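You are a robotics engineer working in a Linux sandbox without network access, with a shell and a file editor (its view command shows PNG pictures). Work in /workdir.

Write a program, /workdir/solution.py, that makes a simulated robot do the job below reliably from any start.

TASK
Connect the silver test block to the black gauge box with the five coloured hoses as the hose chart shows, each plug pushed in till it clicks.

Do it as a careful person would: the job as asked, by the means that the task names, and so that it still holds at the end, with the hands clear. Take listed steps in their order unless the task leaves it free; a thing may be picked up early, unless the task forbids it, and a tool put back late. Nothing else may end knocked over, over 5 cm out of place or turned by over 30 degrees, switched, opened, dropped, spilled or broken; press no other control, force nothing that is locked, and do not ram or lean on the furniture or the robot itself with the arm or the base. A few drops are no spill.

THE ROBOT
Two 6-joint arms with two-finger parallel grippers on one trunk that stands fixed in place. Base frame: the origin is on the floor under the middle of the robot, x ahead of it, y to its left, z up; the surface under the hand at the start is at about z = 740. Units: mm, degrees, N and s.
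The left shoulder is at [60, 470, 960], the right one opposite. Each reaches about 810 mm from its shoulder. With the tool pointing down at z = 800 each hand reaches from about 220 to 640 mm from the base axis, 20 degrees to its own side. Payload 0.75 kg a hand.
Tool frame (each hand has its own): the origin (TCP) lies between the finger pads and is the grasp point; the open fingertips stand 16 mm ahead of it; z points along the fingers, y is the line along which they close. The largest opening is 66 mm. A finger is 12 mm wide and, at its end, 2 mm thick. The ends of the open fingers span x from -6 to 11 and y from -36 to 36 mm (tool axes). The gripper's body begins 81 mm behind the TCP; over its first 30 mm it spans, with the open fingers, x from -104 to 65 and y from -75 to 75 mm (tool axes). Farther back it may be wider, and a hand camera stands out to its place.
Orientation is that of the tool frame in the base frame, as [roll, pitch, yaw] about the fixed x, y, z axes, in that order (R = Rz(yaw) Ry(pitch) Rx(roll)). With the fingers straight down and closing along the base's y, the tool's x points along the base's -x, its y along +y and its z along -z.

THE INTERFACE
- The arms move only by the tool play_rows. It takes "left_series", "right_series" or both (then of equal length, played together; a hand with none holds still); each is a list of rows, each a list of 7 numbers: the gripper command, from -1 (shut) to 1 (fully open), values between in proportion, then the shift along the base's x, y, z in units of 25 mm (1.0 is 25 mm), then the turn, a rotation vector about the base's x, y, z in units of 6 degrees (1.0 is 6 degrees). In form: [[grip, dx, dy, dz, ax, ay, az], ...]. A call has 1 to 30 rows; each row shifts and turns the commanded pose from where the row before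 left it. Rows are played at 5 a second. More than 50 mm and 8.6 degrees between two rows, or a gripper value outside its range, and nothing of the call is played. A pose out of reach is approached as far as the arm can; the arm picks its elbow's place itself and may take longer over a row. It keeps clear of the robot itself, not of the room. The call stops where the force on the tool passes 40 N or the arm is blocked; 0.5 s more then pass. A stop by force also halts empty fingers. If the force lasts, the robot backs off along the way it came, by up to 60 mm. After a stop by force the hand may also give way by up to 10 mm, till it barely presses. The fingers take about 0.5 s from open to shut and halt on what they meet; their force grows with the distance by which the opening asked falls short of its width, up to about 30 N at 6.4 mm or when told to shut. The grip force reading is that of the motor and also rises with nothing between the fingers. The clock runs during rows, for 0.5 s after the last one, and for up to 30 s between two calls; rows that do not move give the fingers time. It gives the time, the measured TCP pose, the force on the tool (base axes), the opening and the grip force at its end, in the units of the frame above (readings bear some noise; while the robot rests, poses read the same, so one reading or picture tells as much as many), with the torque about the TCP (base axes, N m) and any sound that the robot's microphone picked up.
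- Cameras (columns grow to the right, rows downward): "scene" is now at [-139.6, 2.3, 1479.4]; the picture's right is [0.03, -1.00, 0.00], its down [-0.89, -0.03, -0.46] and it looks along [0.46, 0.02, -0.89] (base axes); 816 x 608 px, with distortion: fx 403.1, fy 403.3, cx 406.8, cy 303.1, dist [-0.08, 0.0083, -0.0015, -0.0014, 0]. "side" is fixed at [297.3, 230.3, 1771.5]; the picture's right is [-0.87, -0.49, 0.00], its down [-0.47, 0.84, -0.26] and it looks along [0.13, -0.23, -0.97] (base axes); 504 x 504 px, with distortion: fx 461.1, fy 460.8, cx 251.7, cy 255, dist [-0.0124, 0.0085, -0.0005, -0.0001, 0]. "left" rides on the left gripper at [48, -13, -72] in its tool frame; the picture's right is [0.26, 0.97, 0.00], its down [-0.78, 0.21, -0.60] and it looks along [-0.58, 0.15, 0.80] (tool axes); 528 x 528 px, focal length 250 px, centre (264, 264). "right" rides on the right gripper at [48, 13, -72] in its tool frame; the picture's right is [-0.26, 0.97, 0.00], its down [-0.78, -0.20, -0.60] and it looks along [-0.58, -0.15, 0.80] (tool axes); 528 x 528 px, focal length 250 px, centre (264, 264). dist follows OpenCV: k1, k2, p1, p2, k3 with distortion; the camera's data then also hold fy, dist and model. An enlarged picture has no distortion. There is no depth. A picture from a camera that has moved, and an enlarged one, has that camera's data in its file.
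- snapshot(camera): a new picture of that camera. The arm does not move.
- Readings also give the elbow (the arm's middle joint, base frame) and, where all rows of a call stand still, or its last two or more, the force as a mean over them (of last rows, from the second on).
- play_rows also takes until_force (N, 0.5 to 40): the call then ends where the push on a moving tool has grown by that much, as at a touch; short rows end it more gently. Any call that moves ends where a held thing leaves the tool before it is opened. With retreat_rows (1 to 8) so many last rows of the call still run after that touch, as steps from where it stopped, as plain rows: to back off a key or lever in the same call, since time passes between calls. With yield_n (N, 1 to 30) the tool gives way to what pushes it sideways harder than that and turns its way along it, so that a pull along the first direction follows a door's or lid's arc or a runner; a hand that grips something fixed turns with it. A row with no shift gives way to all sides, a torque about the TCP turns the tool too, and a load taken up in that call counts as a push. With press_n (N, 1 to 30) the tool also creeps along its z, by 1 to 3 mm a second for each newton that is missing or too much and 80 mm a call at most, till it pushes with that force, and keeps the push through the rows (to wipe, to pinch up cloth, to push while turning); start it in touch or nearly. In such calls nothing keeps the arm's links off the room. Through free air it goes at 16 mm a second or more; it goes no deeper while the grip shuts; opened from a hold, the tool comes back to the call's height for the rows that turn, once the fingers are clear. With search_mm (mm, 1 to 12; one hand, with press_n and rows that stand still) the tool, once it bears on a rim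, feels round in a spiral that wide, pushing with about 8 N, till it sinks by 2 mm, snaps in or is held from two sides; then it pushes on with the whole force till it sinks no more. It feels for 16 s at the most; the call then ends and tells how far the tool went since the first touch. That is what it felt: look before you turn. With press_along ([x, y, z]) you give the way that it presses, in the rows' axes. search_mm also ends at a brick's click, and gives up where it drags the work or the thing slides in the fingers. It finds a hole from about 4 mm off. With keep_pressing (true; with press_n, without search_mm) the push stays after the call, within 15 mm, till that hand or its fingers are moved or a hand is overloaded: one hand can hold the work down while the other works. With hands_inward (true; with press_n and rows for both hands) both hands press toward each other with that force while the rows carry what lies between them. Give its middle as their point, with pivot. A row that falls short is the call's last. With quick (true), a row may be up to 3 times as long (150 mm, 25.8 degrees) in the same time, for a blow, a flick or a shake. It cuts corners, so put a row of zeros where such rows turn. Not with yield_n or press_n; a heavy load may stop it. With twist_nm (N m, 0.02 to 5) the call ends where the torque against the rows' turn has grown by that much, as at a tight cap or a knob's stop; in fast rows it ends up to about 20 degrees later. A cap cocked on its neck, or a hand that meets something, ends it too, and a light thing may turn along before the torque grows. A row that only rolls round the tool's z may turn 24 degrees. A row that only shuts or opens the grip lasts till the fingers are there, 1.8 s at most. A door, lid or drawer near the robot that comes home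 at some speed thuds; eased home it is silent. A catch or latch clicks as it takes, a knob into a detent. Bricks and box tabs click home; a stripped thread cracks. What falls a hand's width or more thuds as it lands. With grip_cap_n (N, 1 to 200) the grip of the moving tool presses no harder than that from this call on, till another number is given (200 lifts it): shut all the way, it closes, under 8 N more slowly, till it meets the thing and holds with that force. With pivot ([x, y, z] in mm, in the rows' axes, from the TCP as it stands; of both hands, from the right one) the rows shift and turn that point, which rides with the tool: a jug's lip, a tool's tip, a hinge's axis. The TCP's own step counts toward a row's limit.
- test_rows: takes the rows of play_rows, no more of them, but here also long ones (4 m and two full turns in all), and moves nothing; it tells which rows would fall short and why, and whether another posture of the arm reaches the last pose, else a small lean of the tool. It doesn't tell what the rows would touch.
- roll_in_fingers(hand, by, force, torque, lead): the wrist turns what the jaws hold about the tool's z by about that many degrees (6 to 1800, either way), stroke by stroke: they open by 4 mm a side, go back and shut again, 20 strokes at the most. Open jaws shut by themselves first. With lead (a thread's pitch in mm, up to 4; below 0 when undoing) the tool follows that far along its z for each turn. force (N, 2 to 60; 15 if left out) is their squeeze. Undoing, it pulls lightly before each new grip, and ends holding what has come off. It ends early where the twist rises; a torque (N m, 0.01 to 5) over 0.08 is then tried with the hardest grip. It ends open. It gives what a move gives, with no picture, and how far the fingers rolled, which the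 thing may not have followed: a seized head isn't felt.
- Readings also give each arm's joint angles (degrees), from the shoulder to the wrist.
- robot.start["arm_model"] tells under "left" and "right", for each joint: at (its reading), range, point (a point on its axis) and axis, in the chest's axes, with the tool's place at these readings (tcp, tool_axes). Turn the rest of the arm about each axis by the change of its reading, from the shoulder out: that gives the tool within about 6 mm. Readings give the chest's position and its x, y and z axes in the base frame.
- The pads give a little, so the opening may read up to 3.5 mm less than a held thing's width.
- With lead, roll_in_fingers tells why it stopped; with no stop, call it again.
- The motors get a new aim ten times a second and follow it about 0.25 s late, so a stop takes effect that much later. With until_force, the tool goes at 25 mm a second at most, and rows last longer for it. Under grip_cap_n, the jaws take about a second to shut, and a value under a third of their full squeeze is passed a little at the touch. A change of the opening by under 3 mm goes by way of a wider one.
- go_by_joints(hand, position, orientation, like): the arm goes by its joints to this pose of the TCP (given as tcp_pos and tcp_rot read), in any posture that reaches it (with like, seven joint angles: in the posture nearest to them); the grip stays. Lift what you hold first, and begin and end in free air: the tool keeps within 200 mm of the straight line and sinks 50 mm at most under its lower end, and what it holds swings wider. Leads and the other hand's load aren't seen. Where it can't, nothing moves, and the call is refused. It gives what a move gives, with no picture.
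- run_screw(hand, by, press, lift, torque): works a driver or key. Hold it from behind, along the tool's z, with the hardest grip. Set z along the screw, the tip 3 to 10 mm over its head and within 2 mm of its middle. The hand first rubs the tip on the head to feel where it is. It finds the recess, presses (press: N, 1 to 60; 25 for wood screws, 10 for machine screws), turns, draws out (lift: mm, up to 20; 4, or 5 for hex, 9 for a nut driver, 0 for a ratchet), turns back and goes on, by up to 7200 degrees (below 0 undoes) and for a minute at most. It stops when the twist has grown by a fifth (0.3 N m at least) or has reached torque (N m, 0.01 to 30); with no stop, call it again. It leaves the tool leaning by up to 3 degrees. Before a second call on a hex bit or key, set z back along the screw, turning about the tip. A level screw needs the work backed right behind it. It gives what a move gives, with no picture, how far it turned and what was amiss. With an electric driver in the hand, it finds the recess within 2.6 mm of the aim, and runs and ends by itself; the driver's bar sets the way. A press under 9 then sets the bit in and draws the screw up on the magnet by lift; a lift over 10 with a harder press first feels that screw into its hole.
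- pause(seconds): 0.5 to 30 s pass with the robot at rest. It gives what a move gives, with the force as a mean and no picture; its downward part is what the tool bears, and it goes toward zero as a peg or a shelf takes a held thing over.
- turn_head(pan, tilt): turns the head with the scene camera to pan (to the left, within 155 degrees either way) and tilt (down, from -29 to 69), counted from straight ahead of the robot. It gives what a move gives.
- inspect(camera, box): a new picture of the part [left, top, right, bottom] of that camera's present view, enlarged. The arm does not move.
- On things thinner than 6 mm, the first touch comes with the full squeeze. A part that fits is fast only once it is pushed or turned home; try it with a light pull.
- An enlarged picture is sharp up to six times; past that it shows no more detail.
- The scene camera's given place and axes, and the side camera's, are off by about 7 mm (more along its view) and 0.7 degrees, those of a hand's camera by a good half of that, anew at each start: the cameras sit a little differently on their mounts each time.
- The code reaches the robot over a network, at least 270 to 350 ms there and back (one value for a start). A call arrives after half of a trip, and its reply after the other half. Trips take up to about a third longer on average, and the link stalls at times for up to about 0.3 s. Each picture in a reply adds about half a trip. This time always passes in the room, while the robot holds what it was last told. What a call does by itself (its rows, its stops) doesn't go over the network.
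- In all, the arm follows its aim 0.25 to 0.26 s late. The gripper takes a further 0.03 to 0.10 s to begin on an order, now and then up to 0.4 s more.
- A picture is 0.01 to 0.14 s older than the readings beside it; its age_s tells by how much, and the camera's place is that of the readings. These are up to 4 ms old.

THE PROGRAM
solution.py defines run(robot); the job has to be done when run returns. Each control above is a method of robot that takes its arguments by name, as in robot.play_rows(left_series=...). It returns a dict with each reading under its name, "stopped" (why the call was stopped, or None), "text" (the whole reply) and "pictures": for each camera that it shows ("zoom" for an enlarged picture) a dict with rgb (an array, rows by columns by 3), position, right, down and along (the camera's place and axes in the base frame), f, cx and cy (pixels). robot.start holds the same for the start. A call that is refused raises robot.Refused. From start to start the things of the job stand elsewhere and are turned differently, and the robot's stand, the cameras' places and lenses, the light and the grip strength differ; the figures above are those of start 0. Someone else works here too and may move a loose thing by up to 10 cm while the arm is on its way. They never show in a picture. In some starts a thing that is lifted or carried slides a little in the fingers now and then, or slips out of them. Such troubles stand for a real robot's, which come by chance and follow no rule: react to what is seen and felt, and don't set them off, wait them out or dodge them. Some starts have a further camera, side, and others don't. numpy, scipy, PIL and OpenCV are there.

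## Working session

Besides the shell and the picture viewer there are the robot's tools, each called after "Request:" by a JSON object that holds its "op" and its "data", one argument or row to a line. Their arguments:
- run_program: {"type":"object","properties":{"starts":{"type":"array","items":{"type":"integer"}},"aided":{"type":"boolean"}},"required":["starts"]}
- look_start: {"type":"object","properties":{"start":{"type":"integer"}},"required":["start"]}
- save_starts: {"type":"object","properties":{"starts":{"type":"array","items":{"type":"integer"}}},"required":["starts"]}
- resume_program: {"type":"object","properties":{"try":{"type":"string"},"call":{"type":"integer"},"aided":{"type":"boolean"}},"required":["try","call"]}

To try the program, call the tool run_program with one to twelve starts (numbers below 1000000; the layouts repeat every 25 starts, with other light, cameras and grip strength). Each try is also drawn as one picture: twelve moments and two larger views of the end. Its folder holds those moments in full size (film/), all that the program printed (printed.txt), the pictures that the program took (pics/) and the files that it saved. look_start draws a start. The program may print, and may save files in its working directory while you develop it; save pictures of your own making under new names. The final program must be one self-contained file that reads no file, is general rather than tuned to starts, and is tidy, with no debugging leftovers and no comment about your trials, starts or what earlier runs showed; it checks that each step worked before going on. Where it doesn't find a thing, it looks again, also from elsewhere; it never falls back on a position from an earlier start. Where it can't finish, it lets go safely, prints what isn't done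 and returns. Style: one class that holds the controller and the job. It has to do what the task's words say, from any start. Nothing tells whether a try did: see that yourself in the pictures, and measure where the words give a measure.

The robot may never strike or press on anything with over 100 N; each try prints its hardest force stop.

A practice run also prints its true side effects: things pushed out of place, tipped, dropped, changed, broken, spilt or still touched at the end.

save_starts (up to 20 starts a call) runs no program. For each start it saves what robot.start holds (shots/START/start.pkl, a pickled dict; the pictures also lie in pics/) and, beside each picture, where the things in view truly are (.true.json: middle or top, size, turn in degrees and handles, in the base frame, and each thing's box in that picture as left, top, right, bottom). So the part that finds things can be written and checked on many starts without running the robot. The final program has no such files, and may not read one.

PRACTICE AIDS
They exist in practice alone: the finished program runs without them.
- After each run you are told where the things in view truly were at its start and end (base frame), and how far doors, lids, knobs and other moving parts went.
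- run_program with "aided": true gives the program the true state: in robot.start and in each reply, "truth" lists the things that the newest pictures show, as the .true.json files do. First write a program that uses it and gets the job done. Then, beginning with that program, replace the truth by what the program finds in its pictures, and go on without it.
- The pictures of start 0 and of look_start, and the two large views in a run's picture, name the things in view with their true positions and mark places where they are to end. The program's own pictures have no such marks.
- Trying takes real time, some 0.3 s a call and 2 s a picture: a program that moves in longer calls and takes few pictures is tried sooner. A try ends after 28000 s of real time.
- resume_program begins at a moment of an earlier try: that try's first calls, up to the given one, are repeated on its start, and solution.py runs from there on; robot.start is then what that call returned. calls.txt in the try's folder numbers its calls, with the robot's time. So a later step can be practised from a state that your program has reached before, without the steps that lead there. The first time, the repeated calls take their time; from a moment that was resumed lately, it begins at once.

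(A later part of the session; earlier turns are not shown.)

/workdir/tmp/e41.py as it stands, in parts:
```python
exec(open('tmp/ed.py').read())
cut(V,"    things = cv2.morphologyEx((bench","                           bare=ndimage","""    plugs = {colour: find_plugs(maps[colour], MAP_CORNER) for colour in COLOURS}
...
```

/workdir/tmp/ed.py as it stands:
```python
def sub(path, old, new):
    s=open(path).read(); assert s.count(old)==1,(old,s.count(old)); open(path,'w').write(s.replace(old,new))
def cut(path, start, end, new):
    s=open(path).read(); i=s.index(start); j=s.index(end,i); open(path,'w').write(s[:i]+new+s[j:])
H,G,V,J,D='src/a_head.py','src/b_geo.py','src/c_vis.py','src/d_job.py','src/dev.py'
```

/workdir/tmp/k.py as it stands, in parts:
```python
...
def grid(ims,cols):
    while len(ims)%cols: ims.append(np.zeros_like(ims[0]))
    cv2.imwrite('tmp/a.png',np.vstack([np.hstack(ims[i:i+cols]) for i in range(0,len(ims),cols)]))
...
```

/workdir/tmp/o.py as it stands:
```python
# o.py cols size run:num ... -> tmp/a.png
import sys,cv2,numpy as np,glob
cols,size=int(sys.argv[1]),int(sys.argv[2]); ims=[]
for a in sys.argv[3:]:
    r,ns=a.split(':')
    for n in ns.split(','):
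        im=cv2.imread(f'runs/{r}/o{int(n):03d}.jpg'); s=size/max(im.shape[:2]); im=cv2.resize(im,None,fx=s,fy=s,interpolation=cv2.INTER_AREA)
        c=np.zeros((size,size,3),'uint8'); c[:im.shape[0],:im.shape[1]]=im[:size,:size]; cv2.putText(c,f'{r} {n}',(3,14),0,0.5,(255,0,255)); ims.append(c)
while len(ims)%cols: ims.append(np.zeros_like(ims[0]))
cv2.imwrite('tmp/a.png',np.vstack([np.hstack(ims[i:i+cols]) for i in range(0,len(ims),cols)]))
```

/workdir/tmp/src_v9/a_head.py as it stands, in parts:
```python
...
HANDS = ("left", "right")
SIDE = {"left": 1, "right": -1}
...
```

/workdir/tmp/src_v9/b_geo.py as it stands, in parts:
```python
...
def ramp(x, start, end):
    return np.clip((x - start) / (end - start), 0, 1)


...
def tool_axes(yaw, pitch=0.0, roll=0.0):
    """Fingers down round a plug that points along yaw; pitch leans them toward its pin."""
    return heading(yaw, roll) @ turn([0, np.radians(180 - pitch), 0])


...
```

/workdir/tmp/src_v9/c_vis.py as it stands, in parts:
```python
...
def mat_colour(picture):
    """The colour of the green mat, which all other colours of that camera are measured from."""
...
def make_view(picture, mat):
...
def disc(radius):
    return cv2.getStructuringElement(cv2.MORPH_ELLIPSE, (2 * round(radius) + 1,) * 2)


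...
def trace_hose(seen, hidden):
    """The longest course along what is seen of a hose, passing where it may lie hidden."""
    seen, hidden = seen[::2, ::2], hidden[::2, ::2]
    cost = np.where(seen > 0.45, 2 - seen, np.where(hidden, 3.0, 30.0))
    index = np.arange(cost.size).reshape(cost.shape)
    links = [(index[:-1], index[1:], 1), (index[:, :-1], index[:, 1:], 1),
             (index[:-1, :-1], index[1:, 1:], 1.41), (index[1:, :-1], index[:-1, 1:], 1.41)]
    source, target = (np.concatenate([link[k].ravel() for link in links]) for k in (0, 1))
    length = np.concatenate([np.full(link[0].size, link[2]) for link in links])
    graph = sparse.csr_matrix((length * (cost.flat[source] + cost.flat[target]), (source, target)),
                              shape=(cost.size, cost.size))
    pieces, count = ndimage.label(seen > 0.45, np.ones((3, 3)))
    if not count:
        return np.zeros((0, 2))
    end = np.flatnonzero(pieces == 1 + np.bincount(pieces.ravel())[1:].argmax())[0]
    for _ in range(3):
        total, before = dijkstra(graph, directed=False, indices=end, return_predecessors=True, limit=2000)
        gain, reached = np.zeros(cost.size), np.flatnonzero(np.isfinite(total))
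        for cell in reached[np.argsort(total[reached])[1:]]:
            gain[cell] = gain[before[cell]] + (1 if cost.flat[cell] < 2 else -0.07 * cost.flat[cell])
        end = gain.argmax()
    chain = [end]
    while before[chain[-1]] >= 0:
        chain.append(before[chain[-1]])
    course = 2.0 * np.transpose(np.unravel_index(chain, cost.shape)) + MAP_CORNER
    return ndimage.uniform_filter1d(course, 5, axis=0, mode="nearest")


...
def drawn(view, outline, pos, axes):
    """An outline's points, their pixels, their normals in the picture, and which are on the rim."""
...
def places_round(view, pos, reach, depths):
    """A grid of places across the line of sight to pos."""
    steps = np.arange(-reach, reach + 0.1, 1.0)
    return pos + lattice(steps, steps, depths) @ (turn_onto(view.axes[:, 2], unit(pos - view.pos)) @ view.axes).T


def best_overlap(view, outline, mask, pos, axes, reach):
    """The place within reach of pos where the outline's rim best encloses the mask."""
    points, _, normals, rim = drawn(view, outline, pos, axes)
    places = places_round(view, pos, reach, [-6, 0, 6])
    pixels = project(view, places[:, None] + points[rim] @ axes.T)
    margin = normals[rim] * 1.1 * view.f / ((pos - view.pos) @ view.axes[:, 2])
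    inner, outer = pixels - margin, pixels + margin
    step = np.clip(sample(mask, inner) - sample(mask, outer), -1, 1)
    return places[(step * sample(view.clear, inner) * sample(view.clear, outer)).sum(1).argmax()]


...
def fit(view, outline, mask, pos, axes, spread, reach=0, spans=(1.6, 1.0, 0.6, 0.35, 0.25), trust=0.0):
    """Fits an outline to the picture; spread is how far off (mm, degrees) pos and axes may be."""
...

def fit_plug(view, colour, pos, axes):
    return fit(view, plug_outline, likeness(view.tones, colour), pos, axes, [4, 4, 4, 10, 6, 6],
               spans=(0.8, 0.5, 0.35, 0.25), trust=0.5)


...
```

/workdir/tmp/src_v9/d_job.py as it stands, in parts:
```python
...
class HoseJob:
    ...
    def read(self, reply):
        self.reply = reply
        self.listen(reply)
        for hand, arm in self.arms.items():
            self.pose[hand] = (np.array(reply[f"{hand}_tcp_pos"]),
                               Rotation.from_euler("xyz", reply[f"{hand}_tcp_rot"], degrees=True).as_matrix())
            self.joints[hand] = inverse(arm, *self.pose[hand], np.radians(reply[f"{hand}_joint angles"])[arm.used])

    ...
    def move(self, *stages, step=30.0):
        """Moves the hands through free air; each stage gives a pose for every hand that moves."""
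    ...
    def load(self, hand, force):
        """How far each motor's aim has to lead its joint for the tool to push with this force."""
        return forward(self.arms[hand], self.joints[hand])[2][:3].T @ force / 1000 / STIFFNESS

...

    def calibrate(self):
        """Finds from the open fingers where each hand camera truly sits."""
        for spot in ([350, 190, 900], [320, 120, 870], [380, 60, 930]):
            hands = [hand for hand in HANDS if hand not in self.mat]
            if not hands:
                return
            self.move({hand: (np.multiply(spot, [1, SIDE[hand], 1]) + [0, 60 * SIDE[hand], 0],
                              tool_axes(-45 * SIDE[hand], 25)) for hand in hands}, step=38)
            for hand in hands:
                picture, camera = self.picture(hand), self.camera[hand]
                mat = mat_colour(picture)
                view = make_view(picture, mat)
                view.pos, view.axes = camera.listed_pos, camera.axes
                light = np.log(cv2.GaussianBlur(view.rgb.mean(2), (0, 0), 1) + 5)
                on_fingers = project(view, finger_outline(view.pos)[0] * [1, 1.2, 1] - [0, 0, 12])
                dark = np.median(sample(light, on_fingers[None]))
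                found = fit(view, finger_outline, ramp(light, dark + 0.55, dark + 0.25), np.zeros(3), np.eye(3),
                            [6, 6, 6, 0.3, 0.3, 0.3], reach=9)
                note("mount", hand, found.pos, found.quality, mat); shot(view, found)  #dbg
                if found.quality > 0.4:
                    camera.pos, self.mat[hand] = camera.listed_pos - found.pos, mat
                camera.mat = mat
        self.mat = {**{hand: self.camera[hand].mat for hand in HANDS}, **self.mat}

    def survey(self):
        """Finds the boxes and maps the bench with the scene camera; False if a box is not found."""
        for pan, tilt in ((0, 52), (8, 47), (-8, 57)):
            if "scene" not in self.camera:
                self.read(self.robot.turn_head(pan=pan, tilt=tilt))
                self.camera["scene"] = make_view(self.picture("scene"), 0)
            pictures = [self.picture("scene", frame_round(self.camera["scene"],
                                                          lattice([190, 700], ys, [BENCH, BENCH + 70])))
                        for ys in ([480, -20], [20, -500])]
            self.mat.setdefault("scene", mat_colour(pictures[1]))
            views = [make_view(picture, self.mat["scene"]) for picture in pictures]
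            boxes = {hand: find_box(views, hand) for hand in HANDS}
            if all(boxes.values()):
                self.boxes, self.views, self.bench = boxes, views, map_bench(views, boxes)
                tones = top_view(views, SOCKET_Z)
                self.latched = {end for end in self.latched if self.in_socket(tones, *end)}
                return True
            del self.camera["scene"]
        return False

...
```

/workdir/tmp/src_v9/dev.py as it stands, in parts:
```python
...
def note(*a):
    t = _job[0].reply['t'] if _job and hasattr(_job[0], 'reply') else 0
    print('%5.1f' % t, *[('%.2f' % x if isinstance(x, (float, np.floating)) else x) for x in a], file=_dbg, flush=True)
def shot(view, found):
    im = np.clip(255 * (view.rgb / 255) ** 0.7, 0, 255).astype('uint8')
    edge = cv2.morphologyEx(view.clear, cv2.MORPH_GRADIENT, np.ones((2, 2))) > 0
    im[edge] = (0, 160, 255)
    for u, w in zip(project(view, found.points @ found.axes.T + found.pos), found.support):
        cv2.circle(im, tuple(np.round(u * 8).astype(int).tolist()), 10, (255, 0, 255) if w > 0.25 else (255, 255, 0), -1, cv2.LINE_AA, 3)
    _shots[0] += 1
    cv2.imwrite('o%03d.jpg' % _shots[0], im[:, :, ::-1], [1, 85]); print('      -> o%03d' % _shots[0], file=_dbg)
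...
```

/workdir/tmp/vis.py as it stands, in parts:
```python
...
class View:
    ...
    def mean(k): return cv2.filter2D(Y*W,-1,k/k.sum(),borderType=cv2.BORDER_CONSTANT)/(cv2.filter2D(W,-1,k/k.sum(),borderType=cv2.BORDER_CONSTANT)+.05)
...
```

View /workdir/tmp/a.png

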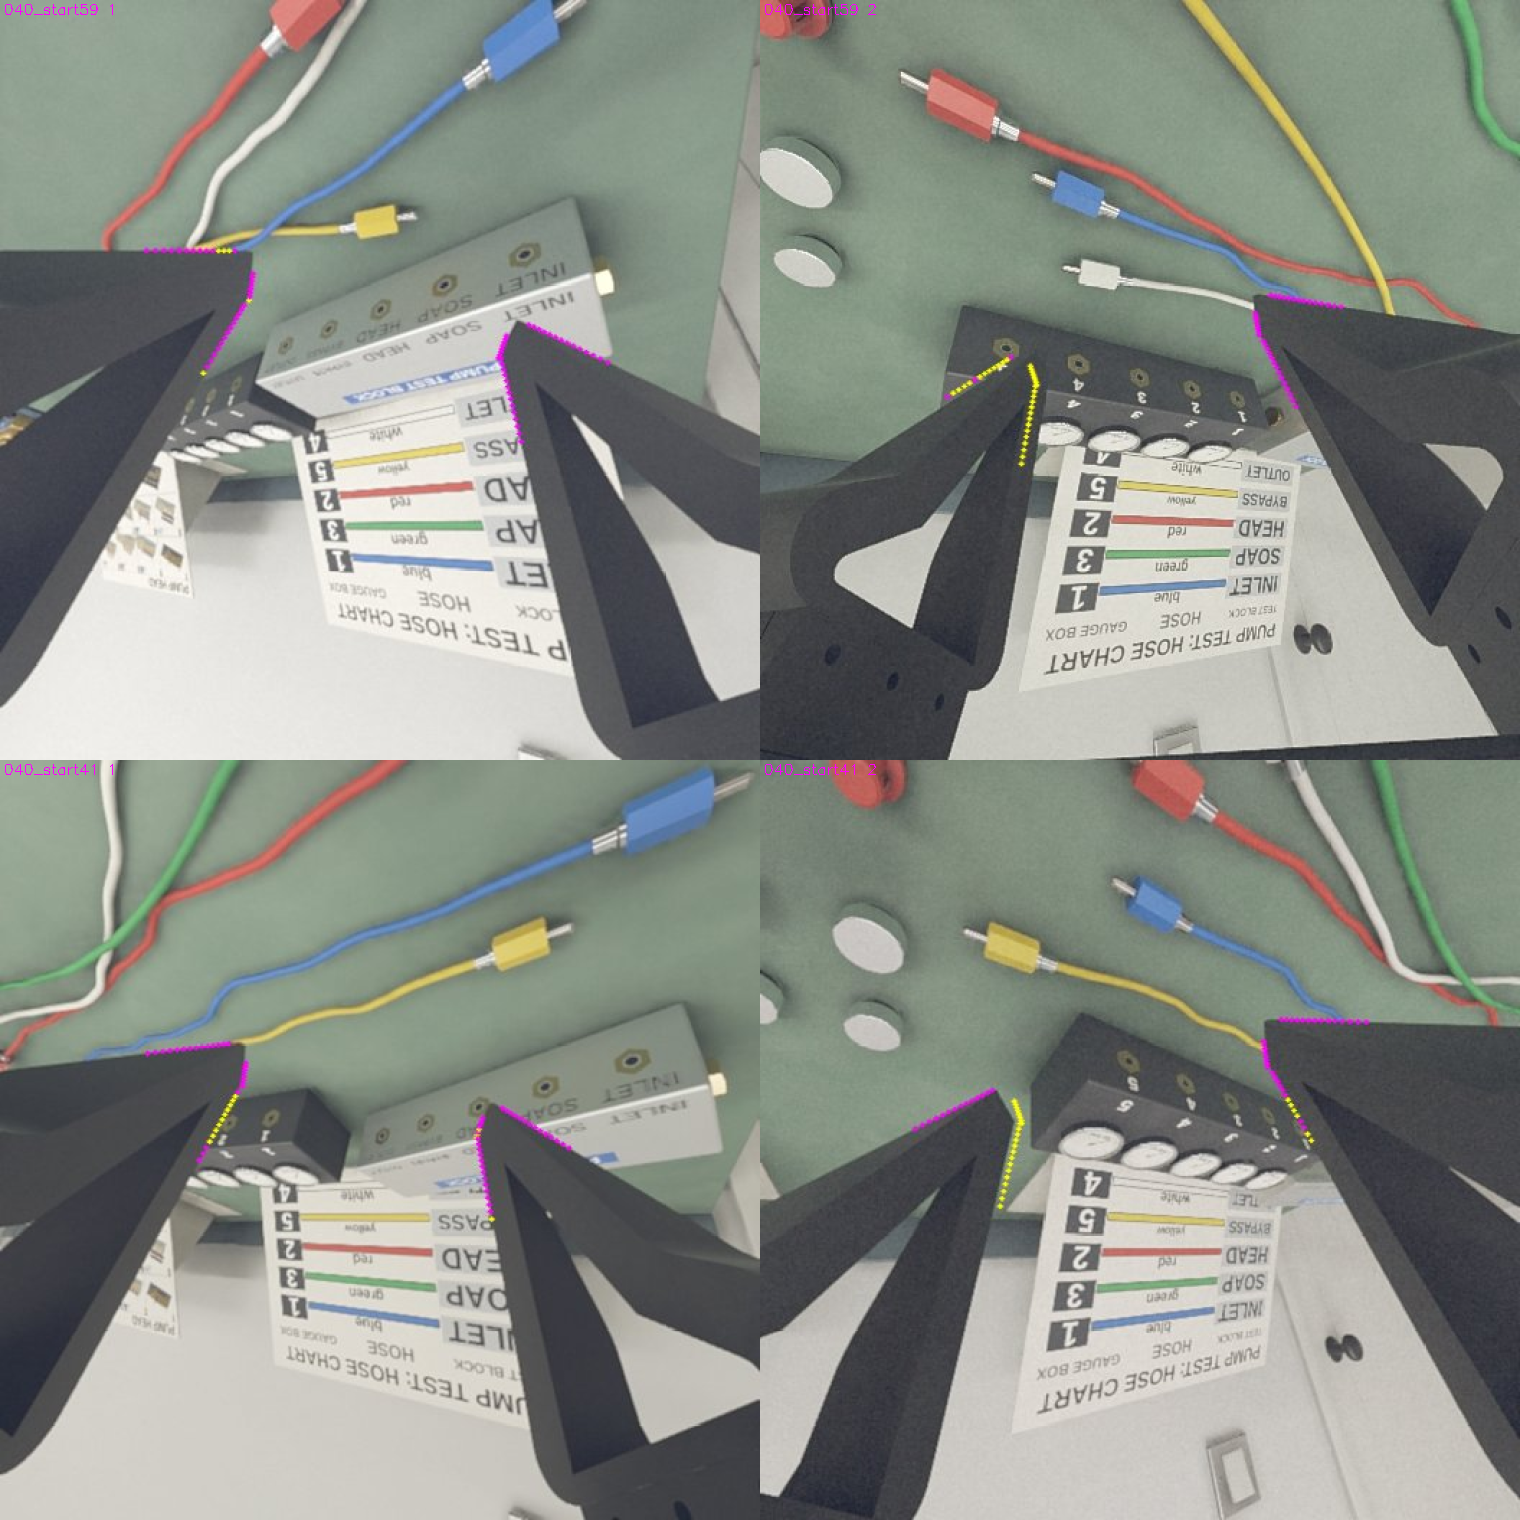

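```bash
cd /workdir && cat src/dev.py; cat src/b_geo.py | sed -n 1,113p; ls runs/040_start59/pics | head -8; cat runs/040_start59/pics/000_left.json 2>/dev/null | head -c 600
```

```text
# ======== dev only
import pickle, traceback, os
np.set_printoptions(precision=2, suppress=True, linewidth=220)
cv2.setNumThreads(1)
_dbg = open('dbg.txt', 'w'); _job = []; _log = []; _shots = [0]
def note(*a):
    t = _job[0].reply['t'] if _job and hasattr(_job[0], 'reply') else 0
    print('%5.1f' % t, *[('%.2f' % x if isinstance(x, (float, np.floating)) else x) for x in a], file=_dbg, flush=True)
def shot(view, found):
    im = np.clip(255 * (view.rgb / 255) ** 0.7, 0, 255).astype('uint8')
    edge = cv2.morphologyEx(view.clear, cv2.MORPH_GRADIENT, np.ones((2, 2))) > 0
    im[edge] = (0, 160, 255)
    for u, w in zip(project(view, found.points @ found.axes.T + found.pos), found.support):
        cv2.circle(im, tuple(np.round(u * 8).astype(int).tolist()), 10, (255, 0, 255) if w > 0.25 else (255, 255, 0), -1, cv2.LINE_AA, 3)
    _shots[0] += 1
    cv2.imwrite('o%03d.jpg' % _shots[0], im[:, :, ::-1], [1, 85]); print('      -> o%03d' % _shots[0], file=_dbg)
def peeked(views):
    V = [SimpleNamespace(**{**vars(v), 'tones': v.rgb}) for v in views]
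    _shots[0] += 1; im = top_view(V, LYING_Z)[::-1, ::-1, ::-1]
    cv2.imwrite('o%03d.jpg' % _shots[0], np.clip(255 * (im / 255) ** 0.8, 0, 255).astype('uint8')); note('PEEK'); print('      -> o%03d' % _shots[0], file=_dbg)
_kept = []; _zooms = [0]
def keep(view, *args):
    _kept.append((_zooms[0] - 1, _job[0].reply['t'], {h: _job[0].reply[h + '_finger_gap'] for h in HANDS}, dict(_job[0].mat), view.pos, view.axes, view.f, view.centre, bool(view.clear.min() < 1), args))
class _Robot:
    def __init__(s, r): s._r = r; s.start = r.start; s.Refused = r.Refused; s.n = 0
    def __getattr__(s, name):
        def call(**kw):
            r = getattr(s._r, name)(**kw); s.n += 1; _zooms[0] += name == 'inspect'
            rec = {k: v for k, v in r.items() if k not in ('pictures', 'text')}
            rec['pics'] = {k: {a: b for a, b in p.items() if a != 'rgb'} for k, p in (r.get('pictures') or {}).items()}
            _log.append((name, kw, rec))
            if r.get('heard'): note('HEARD', r['heard'], 'call', s.n)
            if name == 'test_rows' and 'every row is in reach' not in r['text']: note('test_rows:', r['text'][:200].replace('\n', ' '))
            return r
        return call
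def run(robot):
    job = HoseJob.__new__(HoseJob); _job.append(job)
    try:
        job.__init__(_Robot(robot)); job.run()
    except Exception:
        print(traceback.format_exc()[-900:]); note(traceback.format_exc())
    finally:
        pickle.dump(_kept, open('kept.pkl', 'wb'))
        pickle.dump((robot.start['arm_model'], _log), open('log.pkl', 'wb'))
# ---------------------------------------------------------------- geometry

def ramp(x, start, end):
    return np.clip((x - start) / (end - start), 0, 1)


def unit(v):
    return v / np.maximum(np.linalg.norm(v, axis=-1, keepdims=True), 1e-9)


def turn(rotvec):
    return Rotation.from_rotvec(rotvec).as_matrix()


def turn_between(before, after):
    return Rotation.from_matrix(after @ before.T).as_rotvec()


def turn_onto(a, b):
    """The smallest rotation that takes direction a to direction b."""
    normal = np.cross(a, b)
    return turn(unit(normal) * np.arctan2(np.linalg.norm(normal), a @ b))


def heading(yaw, roll=0.0):
    """Axes whose x is level and points along yaw."""
    return Rotation.from_euler("ZX", [yaw, roll], degrees=True).as_matrix()


def rolls(angles):
    return turn(np.outer(np.radians(angles), [1, 0, 0]))


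def yaw_of(direction):
    return np.degrees(np.arctan2(direction[1], direction[0]))


def tool_axes(yaw, pitch=0.0, roll=0.0):
    """Fingers down round a plug that points along yaw; pitch leans them toward its pin."""
    return heading(yaw, roll) @ turn([0, np.radians(180 - pitch), 0])


def lattice(*ranges):
    return np.stack(np.meshgrid(*ranges, indexing="ij"), -1).reshape(-1, len(ranges)).astype(float)


def distance(a, b):
    return np.linalg.norm(np.asarray(a)[..., :2] - np.asarray(b)[..., :2], axis=-1)


def length_of(course):
    return distance(course[1:], course[:-1]).sum()


def hose_loop(starts, outwards):
    """How a hose will lie whose ends leave these places in these directions."""
    part = np.linspace(0, 1, 60)[:, None]
    for handle in range(60, 400, 10):
        a, d = starts
        b, c = starts + handle * outwards
        loop = (1 - part) ** 3 * a + 3 * part * (1 - part) * ((1 - part) * b + part * c) + part ** 3 * d
        if length_of(loop) > HOSE_LENGTH:
            break
    return loop


def make_arm(model, chest):
    used = [i for i, axis in enumerate(model["axis"]) if np.any(axis)]
    return SimpleNamespace(
        used=used, at=np.radians(model["at"])[used], range=np.radians(model["range"])[used],
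        points=np.array(model["point"])[used] + chest, axes=unit(np.array(model["axis"])[used]),
        tcp=np.array(model["tcp"]) + chest,
        tool=Rotation.from_matrix(np.transpose(model["tool_axes"])).as_matrix())


def forward(arm, joints):
    """Place and axes of the tool, and the Jacobian."""
    rot, shift, axes, points = np.eye(3), np.zeros(3), [], []
    for axis, point, step in zip(arm.axes, arm.points, turn(arm.axes * (joints - arm.at)[:, None])):
        axes.append(rot @ axis)
        points.append(rot @ point + shift)
        shift = shift + rot @ (point - step @ point)
        rot = rot @ step
    tcp = rot @ arm.tcp + shift
    return tcp, rot @ arm.tool, np.c_[np.cross(axes, tcp - np.array(points)), axes].T


def inverse(arm, pos, axes, joints):
    weight = np.array([1, 1, 1, WRIST, WRIST, WRIST])
    for _ in range(40):
        now, rot, jacobian = forward(arm, joints)
        jacobian = jacobian * weight[:, None]
        error = np.r_[pos - now, turn_between(rot, axes)] * weight
        step = np.linalg.solve(jacobian.T @ jacobian + 25 * np.eye(6), jacobian.T @ error)
        joints = joints + step * min(1, 0.3 / max(abs(step).max(), 1e-9))
        if abs(step).max() < 1e-6:
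            break
    return joints


def wrist_span(arm, pos, axes):
    return np.linalg.norm(pos - WRIST * axes[..., 2] - arm.points[1], axis=-1)


def leaned(arm, pos, axes):
    """These axes, leaned away from the shoulder as far as is needed to reach pos."""
    for _ in range(140):
        if wrist_span(arm, pos, axes) < LONGEST_SPAN:
            break
        axes = turn(np.radians(0.5) * unit(np.cross(axes[:, 2], pos - arm.points[1]))) @ axes
    return axes


000_left.json
000_left.png
000_right.json
000_right.png
000_scene.json
000_scene.png
000_side.json
000_side.png
{"position": [339.8, 143.8, 1053.3], "right": [-0.2545, 0.9671, 0.0103], "down": [0.7806, 0.1991, 0.5924], "along": [0.5708, 0.1588, -0.8055], "f": 250.0, "cx": 264.0, "cy": 264.0, "age_s": 0.047}
```

```bash
cd /workdir && cat > tmp/c1.py <<'E'
exec(open('tmp/k.py').read())
import json,re,os
def pic(f):
    d=json.load(open(f[:-4]+'.json')); d['rgb']=cv2.imread(f)[:,:,::-1]; return d
def calib_cases(pat):
    seen=set()
    for d in sorted(glob.glob('runs/'+pat),reverse=True):
        st=d.split('start')[1]
        if st in seen or not os.path.exists(d+'/log.pkl'): continue
        seen.add(st)
        M=[l.split() for l in open(d+'/dbg.txt') if ' mount ' in l]
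        for h in HANDS:
            F=sorted(glob.glob(f'{d}/pics/*_{h}.png'))
            if len(F)<2: continue
            old=[l for l in open(d+'/dbg.txt') if f' mount {h}' in l][-1]
            yield d[5:],h,F,old[6:].split('] ')[0][5+len(h):]+'] '+old.split('] ')[1][:4]
st=pickle.load(open('shots/0/start.pkl','rb'))
def mount(h):
    pos=np.array(st[h+'_tcp_pos']); axes=Rotation.from_euler('xyz',st[h+'_tcp_rot'],degrees=True).as_matrix()
    v=make_view(st['pictures'][h],0); return axes.T@(v.pos-pos), axes.T@v.axes
if __name__=='__main__':
    n=0
    for run,h,F,old in calib_cases('0[34]*'): n+=1; print(run,h,[f[-14:] for f in F[:3]],old) if n<5 else 0
    print(n)
    ims=[]
    for run,h,F,old in calib_cases('040_start[45][19]'):
        a,b=(cv2.imread(f) for f in F[:2]); ims+=[a,b,np.maximum(a,b)]
    grid([cv2.resize(i,(400,400)) for i in ims],3)
E
python3 tmp/c1.py
```

```text
040_start61 left ['s/000_left.png', 's/002_left.png', 's/012_left.png'] t [-6.53  8.61  0.84] 0.78
040_start61 right ['/000_right.png', '/003_right.png', '/013_right.png'] t [ 9.01 -0.64 -3.41] 0.85
040_start59 left ['s/000_left.png', 's/002_left.png', 's/012_left.png'] t [ 7.65 -1.46 -5.81] 0.80
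040_start59 right ['/000_right.png', '/003_right.png', '/013_right.png'] t [-8.38 -1.94  2.93] 0.42
60
```

View /workdir/tmp/a.png

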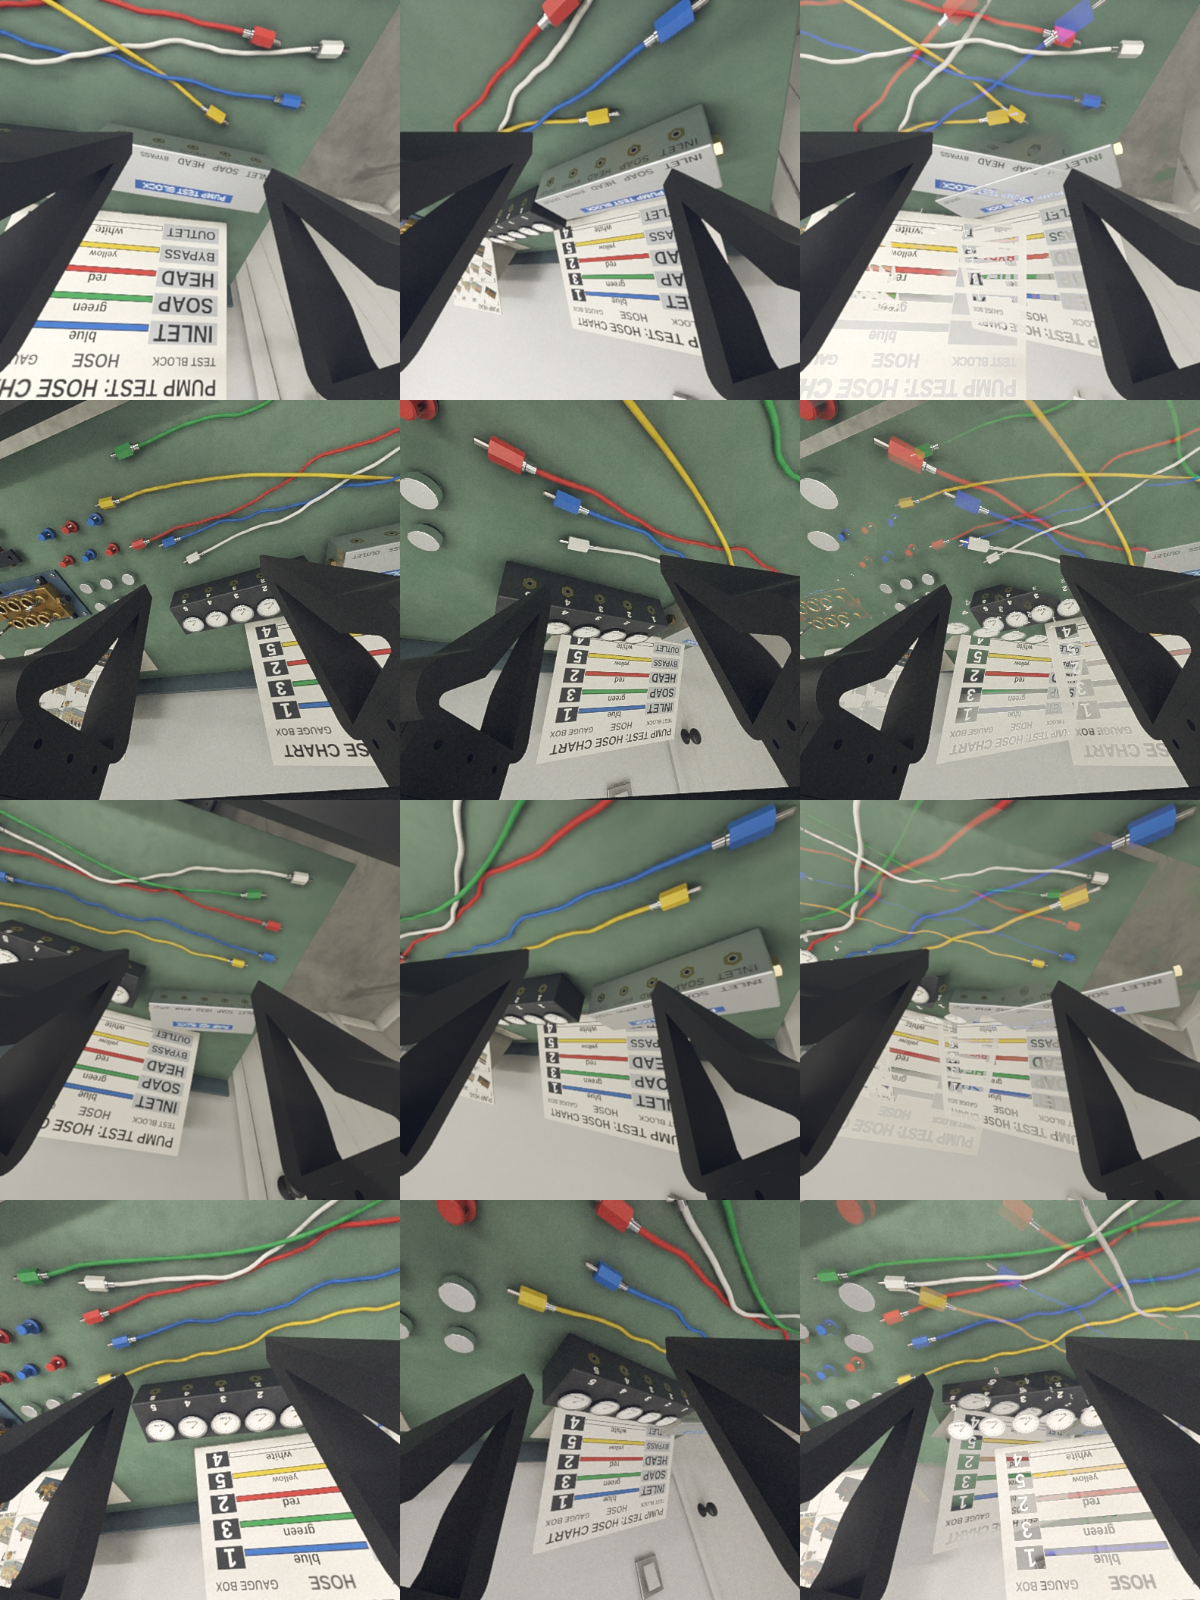

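```bash
cd /workdir && cat > tmp/e1.py <<'E'
exec(open('tmp/ed.py').read())
sub(V,'''def best_overlap(view, outline, mask, pos, axes, reach):
    """The place within reach of pos where the outline's rim best encloses the mask."""
    points, _, normals, rim = drawn(view, outline, pos, axes)
    places = places_round(view, pos, reach, [-6, 0, 6])''','''def best_overlap(view, outline, mask, pos, axes, reach, depths=(-6, 0, 6)):
    """The place within reach of pos where the outline's rim best encloses the mask."""
    points, _, normals, rim = drawn(view, outline, pos, axes)
    places = places_round(view, pos, reach, depths)''')
sub(V,'''def fit_plug(view, colour, pos, axes):''','''def fit_fingers(view):
    """Where the open fingers seem to be, in a view whose background is brighter than they are."""
    light = np.log(cv2.GaussianBlur(view.rgb.mean(2), (0, 0), 1) + 5)
    dark = np.percentile(light[len(light) // 2:], 20)
    mask = ramp(light, dark + 0.55, dark + 0.25)
    pos = best_overlap(view, finger_outline, mask, np.zeros(3), np.eye(3), 15, range(-20, 21, 2))
    return fit(view, finger_outline, mask, pos, np.eye(3), [6, 6, 6, 0.3, 0.3, 0.3])


def fit_plug(view, colour, pos, axes):''')
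sub(V,'''    pieces, count = ndimage.label(seen > 0.45, np.ones((3, 3)))
    if not count:
        return np.zeros((0, 2))
    end = np.flatnonzero(pieces == 1 + np.bincount(pieces.ravel())[1:].argmax())[0]
''','''    pieces = ndimage.label(ndimage.binary_dilation(seen > 0.45, disc(5)))[0] * (seen > 0.45)
    if not pieces.any():
        return np.zeros((0, 2))
    end = np.flatnonzero(pieces == 1 + np.bincount(pieces.ravel())[1:].argmax())[0]
''')
E
python3 tmp/e1.py; cat > tmp/c2.py <<'E'
exec(open('tmp/c1.py').read().split("if __name__")[0])
for run,h,F,old in calib_cases('0[234]*'):
    a,b=pic(F[0]),pic(F[1]); out=[]
    for rgb in (b['rgb'],np.maximum(a['rgb'],b['rgb'])):
        v=make_view(dict(b,rgb=rgb),0); v.pos,v.axes=mount(h); f=fit_fingers(v); out.append((f.pos,f.quality))
    o=np.array(old.split('[')[1].split(']')[0].split(),float); oq=float(old[-4:])
    d=np.abs(out[1][0]-o).max()
    if d>0.7 or out[1][1]<0.7: print(run,h,o,oq,'| one',out[0][0],'%.2f'%out[0][1],'| two',out[1][0],'%.2f'%out[1][1])
    Q=globals().setdefault('QQ',[]); Q.append((oq,out[0][1],out[1][1],*out[1][0]))
Q=np.array(QQ); print(len(Q),np.percentile(Q[:,:3],[0,5,50],axis=0),Q[:,3:].std(0),abs(Q[:,3:]).max(0))
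E
python3 tmp/c2.py
```

```text
040_start61 right [ 9.01 -0.64 -3.41] 0.85 | one [ 8.9  -1.49 -3.25] 0.85 | two [ 8.89 -1.51 -3.2 ] 0.85
040_start59 right [-8.38 -1.94  2.93] 0.42 | one [-7.03  0.    4.95] 0.63 | two [-7.08 -0.04  4.84] 0.82
040_start57 right [ 0.37  3.16 -7.21] 0.57 | one [ 0.4   2.08 -6.98] 0.60 | two [ 0.45  2.04 -7.25] 0.88
040_start55 right [-5.98  0.04  2.91] 0.71 | one [-5.23 -1.27  3.03] 0.71 | two [-5.29 -1.28  3.23] 0.86
040_start47 right [ 1.63 -0.2  -5.27] 0.63 | one [ 1.75 -1.06 -5.19] 0.65 | two [ 1.76 -1.08 -5.28] 0.86
040_start46 right [-6.71 -0.28 -0.56] 0.52 | one [-5.2   0.16 -0.16] 0.52 | two [-5.23  0.16 -0.55] 0.84
040_start45 right [-7.23 -1.68  5.38] 0.71 | one [-5.71 -2.66  5.47] 0.73 | two [-5.58 -2.74  5.16] 0.89
040_start41 right [ 6.74  1.87 -5.67] 0.55 | one [ 7.79 -0.27 -8.93] 0.79 | two [ 7.77 -0.31 -8.88] 0.74
040_start40 right [ 0.79  0.11 -2.26] 0.68 | one [ 1.37 -1.13 -2.12] 0.70 | two [ 1.37 -1.13 -2.21] 0.84
040_start18 right [-5.11 -3.47  2.54] 0.48 | one [-4.29 -3.14  2.78] 0.54 | two [-4.26 -3.13  2.74] 0.83
040_start10 right [-2.06 -4.02  0.82] 0.71 | one [-1.26 -3.77  0.95] 0.81 | two [-1.21 -3.78  0.82] 0.86
039_start6 right [ 0.59  0.94 -3.12] 0.8 | one [ 2.41  0.01 -2.95] 0.81 | two [ 2.41 -0.02 -2.89] 0.79
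039_start4 right [-2.65 -0.82  1.47] 0.84 | one [-1.8  -2.18  1.85] 0.84 | two [-1.79 -2.17  1.87] 0.85
039_start3 right [-2.48  1.27  4.11] 0.69 | one [-0.68  0.3   4.58] 0.72 | two [-0.64  0.28  4.49] 0.77
039_start23 right [ 0.21 -1.08 -2.55] 0.56 | one [ 0.25 -0.34 -2.64] 0.62 | two [ 0.23 -0.26 -2.34] 0.85
039_start2 right [-2.82 -5.21  4.81] 0.67 | one [-1.96 -4.85  5.19] 0.69 | two [-1.95 -4.87  5.21] 0.81
039_start19 right [-2.93 -1.07  5.1 ] 0.69 | one [-1.46 -1.19  5.  ] 0.76 | two [-1.42 -1.24  4.91] 0.87
039_start1 right [ 2.55  3.26 -3.76] 0.71 | one [ 3.19  2.34 -3.2 ] 0.50 | two [ 3.13  2.21 -3.77] 0.82
038_start8 right [-1.81  3.59  2.25] 0.68 | one [-0.56  2.28  2.32] 0.69 | two [-0.55  2.27  2.35] 0.82
038_start50 right [-0.49  1.32  2.19] 0.65 | one [ 0.23 -0.11  2.26] 0.68 | two [ 0.23 -0.12  2.21] 0.89
038_start12 right [ 1.03 -0.56 -2.21] 0.91 | one [ 2.85 -0.54 -2.08] 0.91 | two [ 2.84 -0.55 -2.08] 0.91
037_start33 right [ 0.58  1.63 -5.07] 0.75 | one [ 1.82  0.1  -5.04] 0.77 | two [ 1.8   0.1  -5.01] 0.85
037_start29 right [ 3.58 -2.06 -4.05] 0.89 | one [ 4.31 -1.74 -4.18] 0.89 | two [ 4.31 -1.76 -4.14] 0.89
028_start21 left [1.86 0.95 8.91] 0.87 | one [0.93 1.01 8.27] 0.86 | two [0.96 1.02 8.15] 0.88
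028_start21 right [ 4.07 -0.85  3.64] 0.62 | one [ 4.76 -1.75  3.13] 0.61 | two [ 4.76 -1.85  3.19] 0.80
028_start20 right [-0.22  2.89 -7.35] 0.74 | one [ 1.04  1.2  -7.42] 0.75 | two [ 1.04  1.2  -7.43] 0.87
028_start16 right [-0.68  1.77 -3.19] 0.74 | one [ 0.32  0.81 -3.54] 0.78 | two [ 0.32  0.78 -3.5 ] 0.89
028_start15 right [1.61 1.79 1.41] 0.67 | one [1.16 1.12 1.79] 0.65 | two [1.17 1.08 1.39] 0.79
024_start9 right [ 0.1  -0.43  0.69] 0.6 | one [ 1.41 -0.57  0.71] 0.62 | two [ 1.52 -0.62  0.45] 0.85
024_start7 right [ 2.81  4.28 -4.84] 0.63 | one [ 3.11  2.98 -4.58] 0.64 | two [ 3.14  2.94 -4.68] 0.85
80 [[0.42 0.5  0.74]
 [0.56 0.61 0.8 ]
 [0.77 0.79 0.86]] [3.41 2.39 4.22] [8.89 8.11 9.46]
```

```bash
cd /workdir && python3 - <<'E'
import pickle,glob
print({(s['left_finger_gap'],s['right_finger_gap']) for s in (pickle.load(open(f,'rb')) for f in glob.glob('shots/*/start.pkl'))})
E
cat > tmp/e1.py <<'E'
exec(open('tmp/ed.py').read())
cut(J,'    def calibrate(self):','    def survey(self):','''    def calibrate(self):
        """Finds where each hand camera truly sits, from the dark fingers in the brightest of several pictures."""
        for x, y, yaw in ((350, 250, -45), (300, 400, 30), (280, 160, 0)):
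            self.move({hand: (np.array([x, y * SIDE[hand], 900]), tool_axes(yaw * SIDE[hand], 25)) for hand in HANDS},
                      step=38)
            qualities = []
            for hand in HANDS:
                picture, camera = self.picture(hand), self.camera[hand]
                self.mat.setdefault(hand, mat_colour(picture))
                camera.rgb, camera.pos = np.maximum(camera.rgb, picture["rgb"]), camera.listed_pos
                found = fit_fingers(camera)
                note("mount", hand, found.pos, found.quality, self.mat[hand]); shot(camera, found)  #dbg
                camera.pos = camera.listed_pos - found.pos
                qualities.append(found.quality)
            if min(qualities) > 0.7:
                break

''')
E
cat tmp/ed.py; python3 tmp/e1.py; grep -n "def calibrate" -A22 src/d_job.py | tail -8
```

```text
{(66.0, 66.0), (66.1, 66.1), (65.9, 65.9)}
def sub(path, old, new):
    s=open(path).read(); assert s.count(old)==1,(old,s.count(old)); open(path,'w').write(s.replace(old,new))
def cut(path, start, end, new):
    s=open(path).read(); i=s.index(start); j=s.index(end,i); open(path,'w').write(s[:i]+new+s[j:])
H,G,V,J,D='src/a_head.py','src/b_geo.py','src/c_vis.py','src/d_job.py','src/dev.py'
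250-                break
251-
252-    def survey(self):
253-        """Finds the boxes and maps the bench with the scene camera; False if a box is not found."""
254-        for pan, tilt in ((0, 52), (8, 47), (-8, 57)):
255-            if "scene" not in self.camera:
256-                self.read(self.robot.turn_head(pan=pan, tilt=tilt))
257-                self.camera["scene"] = make_view(self.picture("scene"), 0)
```

```bash
cd /workdir && cat > tmp/cr.py <<'E'
import glob,sys,re
out=[]
for d in sorted(glob.glob(f'runs/{sys.argv[1]}_start*')):
    L=open(d+'/dbg.txt').read().split('\n')
    if d.endswith('040_start59'): continue
    for i,l in enumerate(L):
        if 'CROWDED' in l:
            h=l.split()[2]; last=None
            for k in range(i+1,len(L)):
                if 'MISSED' in L[k] or '====' in L[k]: print(d[5:],l[:90].replace('np.float64',''),'missed'); break
                if f'lying {h}' in L[k]: last=L[k+1].split('o')[-1]
                if f'held {h}' in L[k]:
                    n=L[k+1].split('o')[-1]; print(d[5:],l.replace('np.float64','')[:80],L[k][6:],n); out.append(f'{d[5:]}:{last},{n}'); break
open('tmp/cr.txt','w').write(' '.join(out))
E
python3 tmp/cr.py '0[34][09]' | sed 's/pitch.*gap/gap/' | cut -c1-150; python3 tmp/o.py 10 190 $(cat tmp/cr.txt)
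```

```text
039_start1  30.4 CROWDED left 0 {0: (258.0), 12: (324.0), 24: (432.0)} held left [ 0.77  0.27 14.84] gap 13.80 013
039_start1 290.2 CROWDED left 12 {0: (133.0), 12: (12.0), 24: (24.0)} held left [ 0.33  0.34 11.95] gap 13.90 064
039_start10 472.5 CROWDED right 24 {0: (312.0), 12: (244.0), 24: (24.0)} held right [ 1.22 -0.53 10.79] gap 16.20 108
039_start13  28.1 CROWDED left 0 {0: (113.0), 12: (123.0), 24: (118.0)} held left [2.66 0.4  9.35] gap 14.00 011
039_start13 350.9 CROWDED right 24 {0: (322.0), 12: (39.0), 24: (24.0)} missed
039_start14 334.1 CROWDED right 24 {0: (307.0), 12: (392.0), 24: (87.0)} held right [-8.8  -0.76 14.57] gap 16.00 074
039_start19 473.3 CROWDED right 24 {0: (388.0), 12: (170.0), 24: (24.0)} held right [-0.85 -0.57 12.82] gap 16.00 094
039_start23 349.8 CROWDED right 12 {0: (175.0), 12: (12.0), 24: (24.0)} held right [ 4.28 -0.32  9.74] gap 14.10 080
039_start24  68.0 CROWDED right 0 {0: (469.0), 12: (513.0), 24: (472.0)} held right [ 3.17 -0.48 12.44] gap 14.00 023
039_start24 285.5 CROWDED right 0 {0: (382.0), 12: (437.0), 24: (529.0)} held right [ 2.28 -0.51 11.15] gap 16.00 066
039_start4  32.8 CROWDED left 24 {0: (404.0), 12: (405.0), 24: (403.0)} held left [ 1.21  0.34 13.34] gap 14.00 011
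039_start4 266.5 CROWDED right 12 {0: (117.0), 12: (12.0), 24: (24.0)} held right [ 3.7  -0.69 12.13] gap 15.70 046
039_start4 493.8 CROWDED right 0 {0: (265.0), 12: (371.0), 24: (491.0)} held right [-1.   -0.67 12.69] gap 13.70 091
040_start10 372.6 CROWDED right 24 {0: (308.0), 12: (324.0), 24: (35.0)} missed
040_start10 529.1 CROWDED right 24 {0: (360.0), 12: (136.0), 24: (24.0)} missed
040_start10 615.1 CROWDED right 24 {0: (530.0), 12: (162.0), 24: (24.0)} missed
040_start10 653.7 CROWDED right 24 {0: (585.0), 12: (485.0), 24: (265.0)} held right [ 1.37 -0.59 13.7 ] gap 15.90 139
040_start18  28.4 CROWDED right 24 {0: (226.0), 12: (43.0), 24: (24.0)} held right [ 6.53 -0.46 11.47] gap 15.10 009
040_start43  27.7 CROWDED right 12 {0: (146.0), 12: (22.0), 24: (24.0)} held right [ 4.97 -0.62 12.47] gap 15.60 008
040_start46  29.1 CROWDED right 24 {0: (133.0), 12: (70.0), 24: (24.0)} held right [ 2.38 -0.63 10.51] gap 14.10 012
040_start46 138.7 CROWDED right 0 {0: (314.0), 12: (391.0), 24: (384.0)} held right [ 2.41 -0.63  9.33] gap 14.10 034
040_start46 535.1 CROWDED left 12 {0: (294.0), 12: (156.0), 24: (347.0)} held left [ 1.14  0.39 13.37] gap 14.10 093
040_start47 458.0 CROWDED right 0 {0: (110.0), 12: (122.0), 24: (159.0)} held right [ 1.67 -0.52 12.41] gap 14.00 097
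040_start57  27.5 CROWDED right 24 {0: (384.0), 12: (315.0), 24: (193.0)} held right [ 1.27 -0.49 10.97] gap 15.90 008
040_start57 220.5 CROWDED right 24 {0: (261.0), 12: (249.0), 24: (197.0)} held right [ 0.98 -0.57 14.63] gap 15.90 040
040_start61 424.4 CROWDED left 0 {0: (143.0), 12: (314.0), 24: (314.0)} held left [-0.61  0.63 11.95] gap 15.90 083
```

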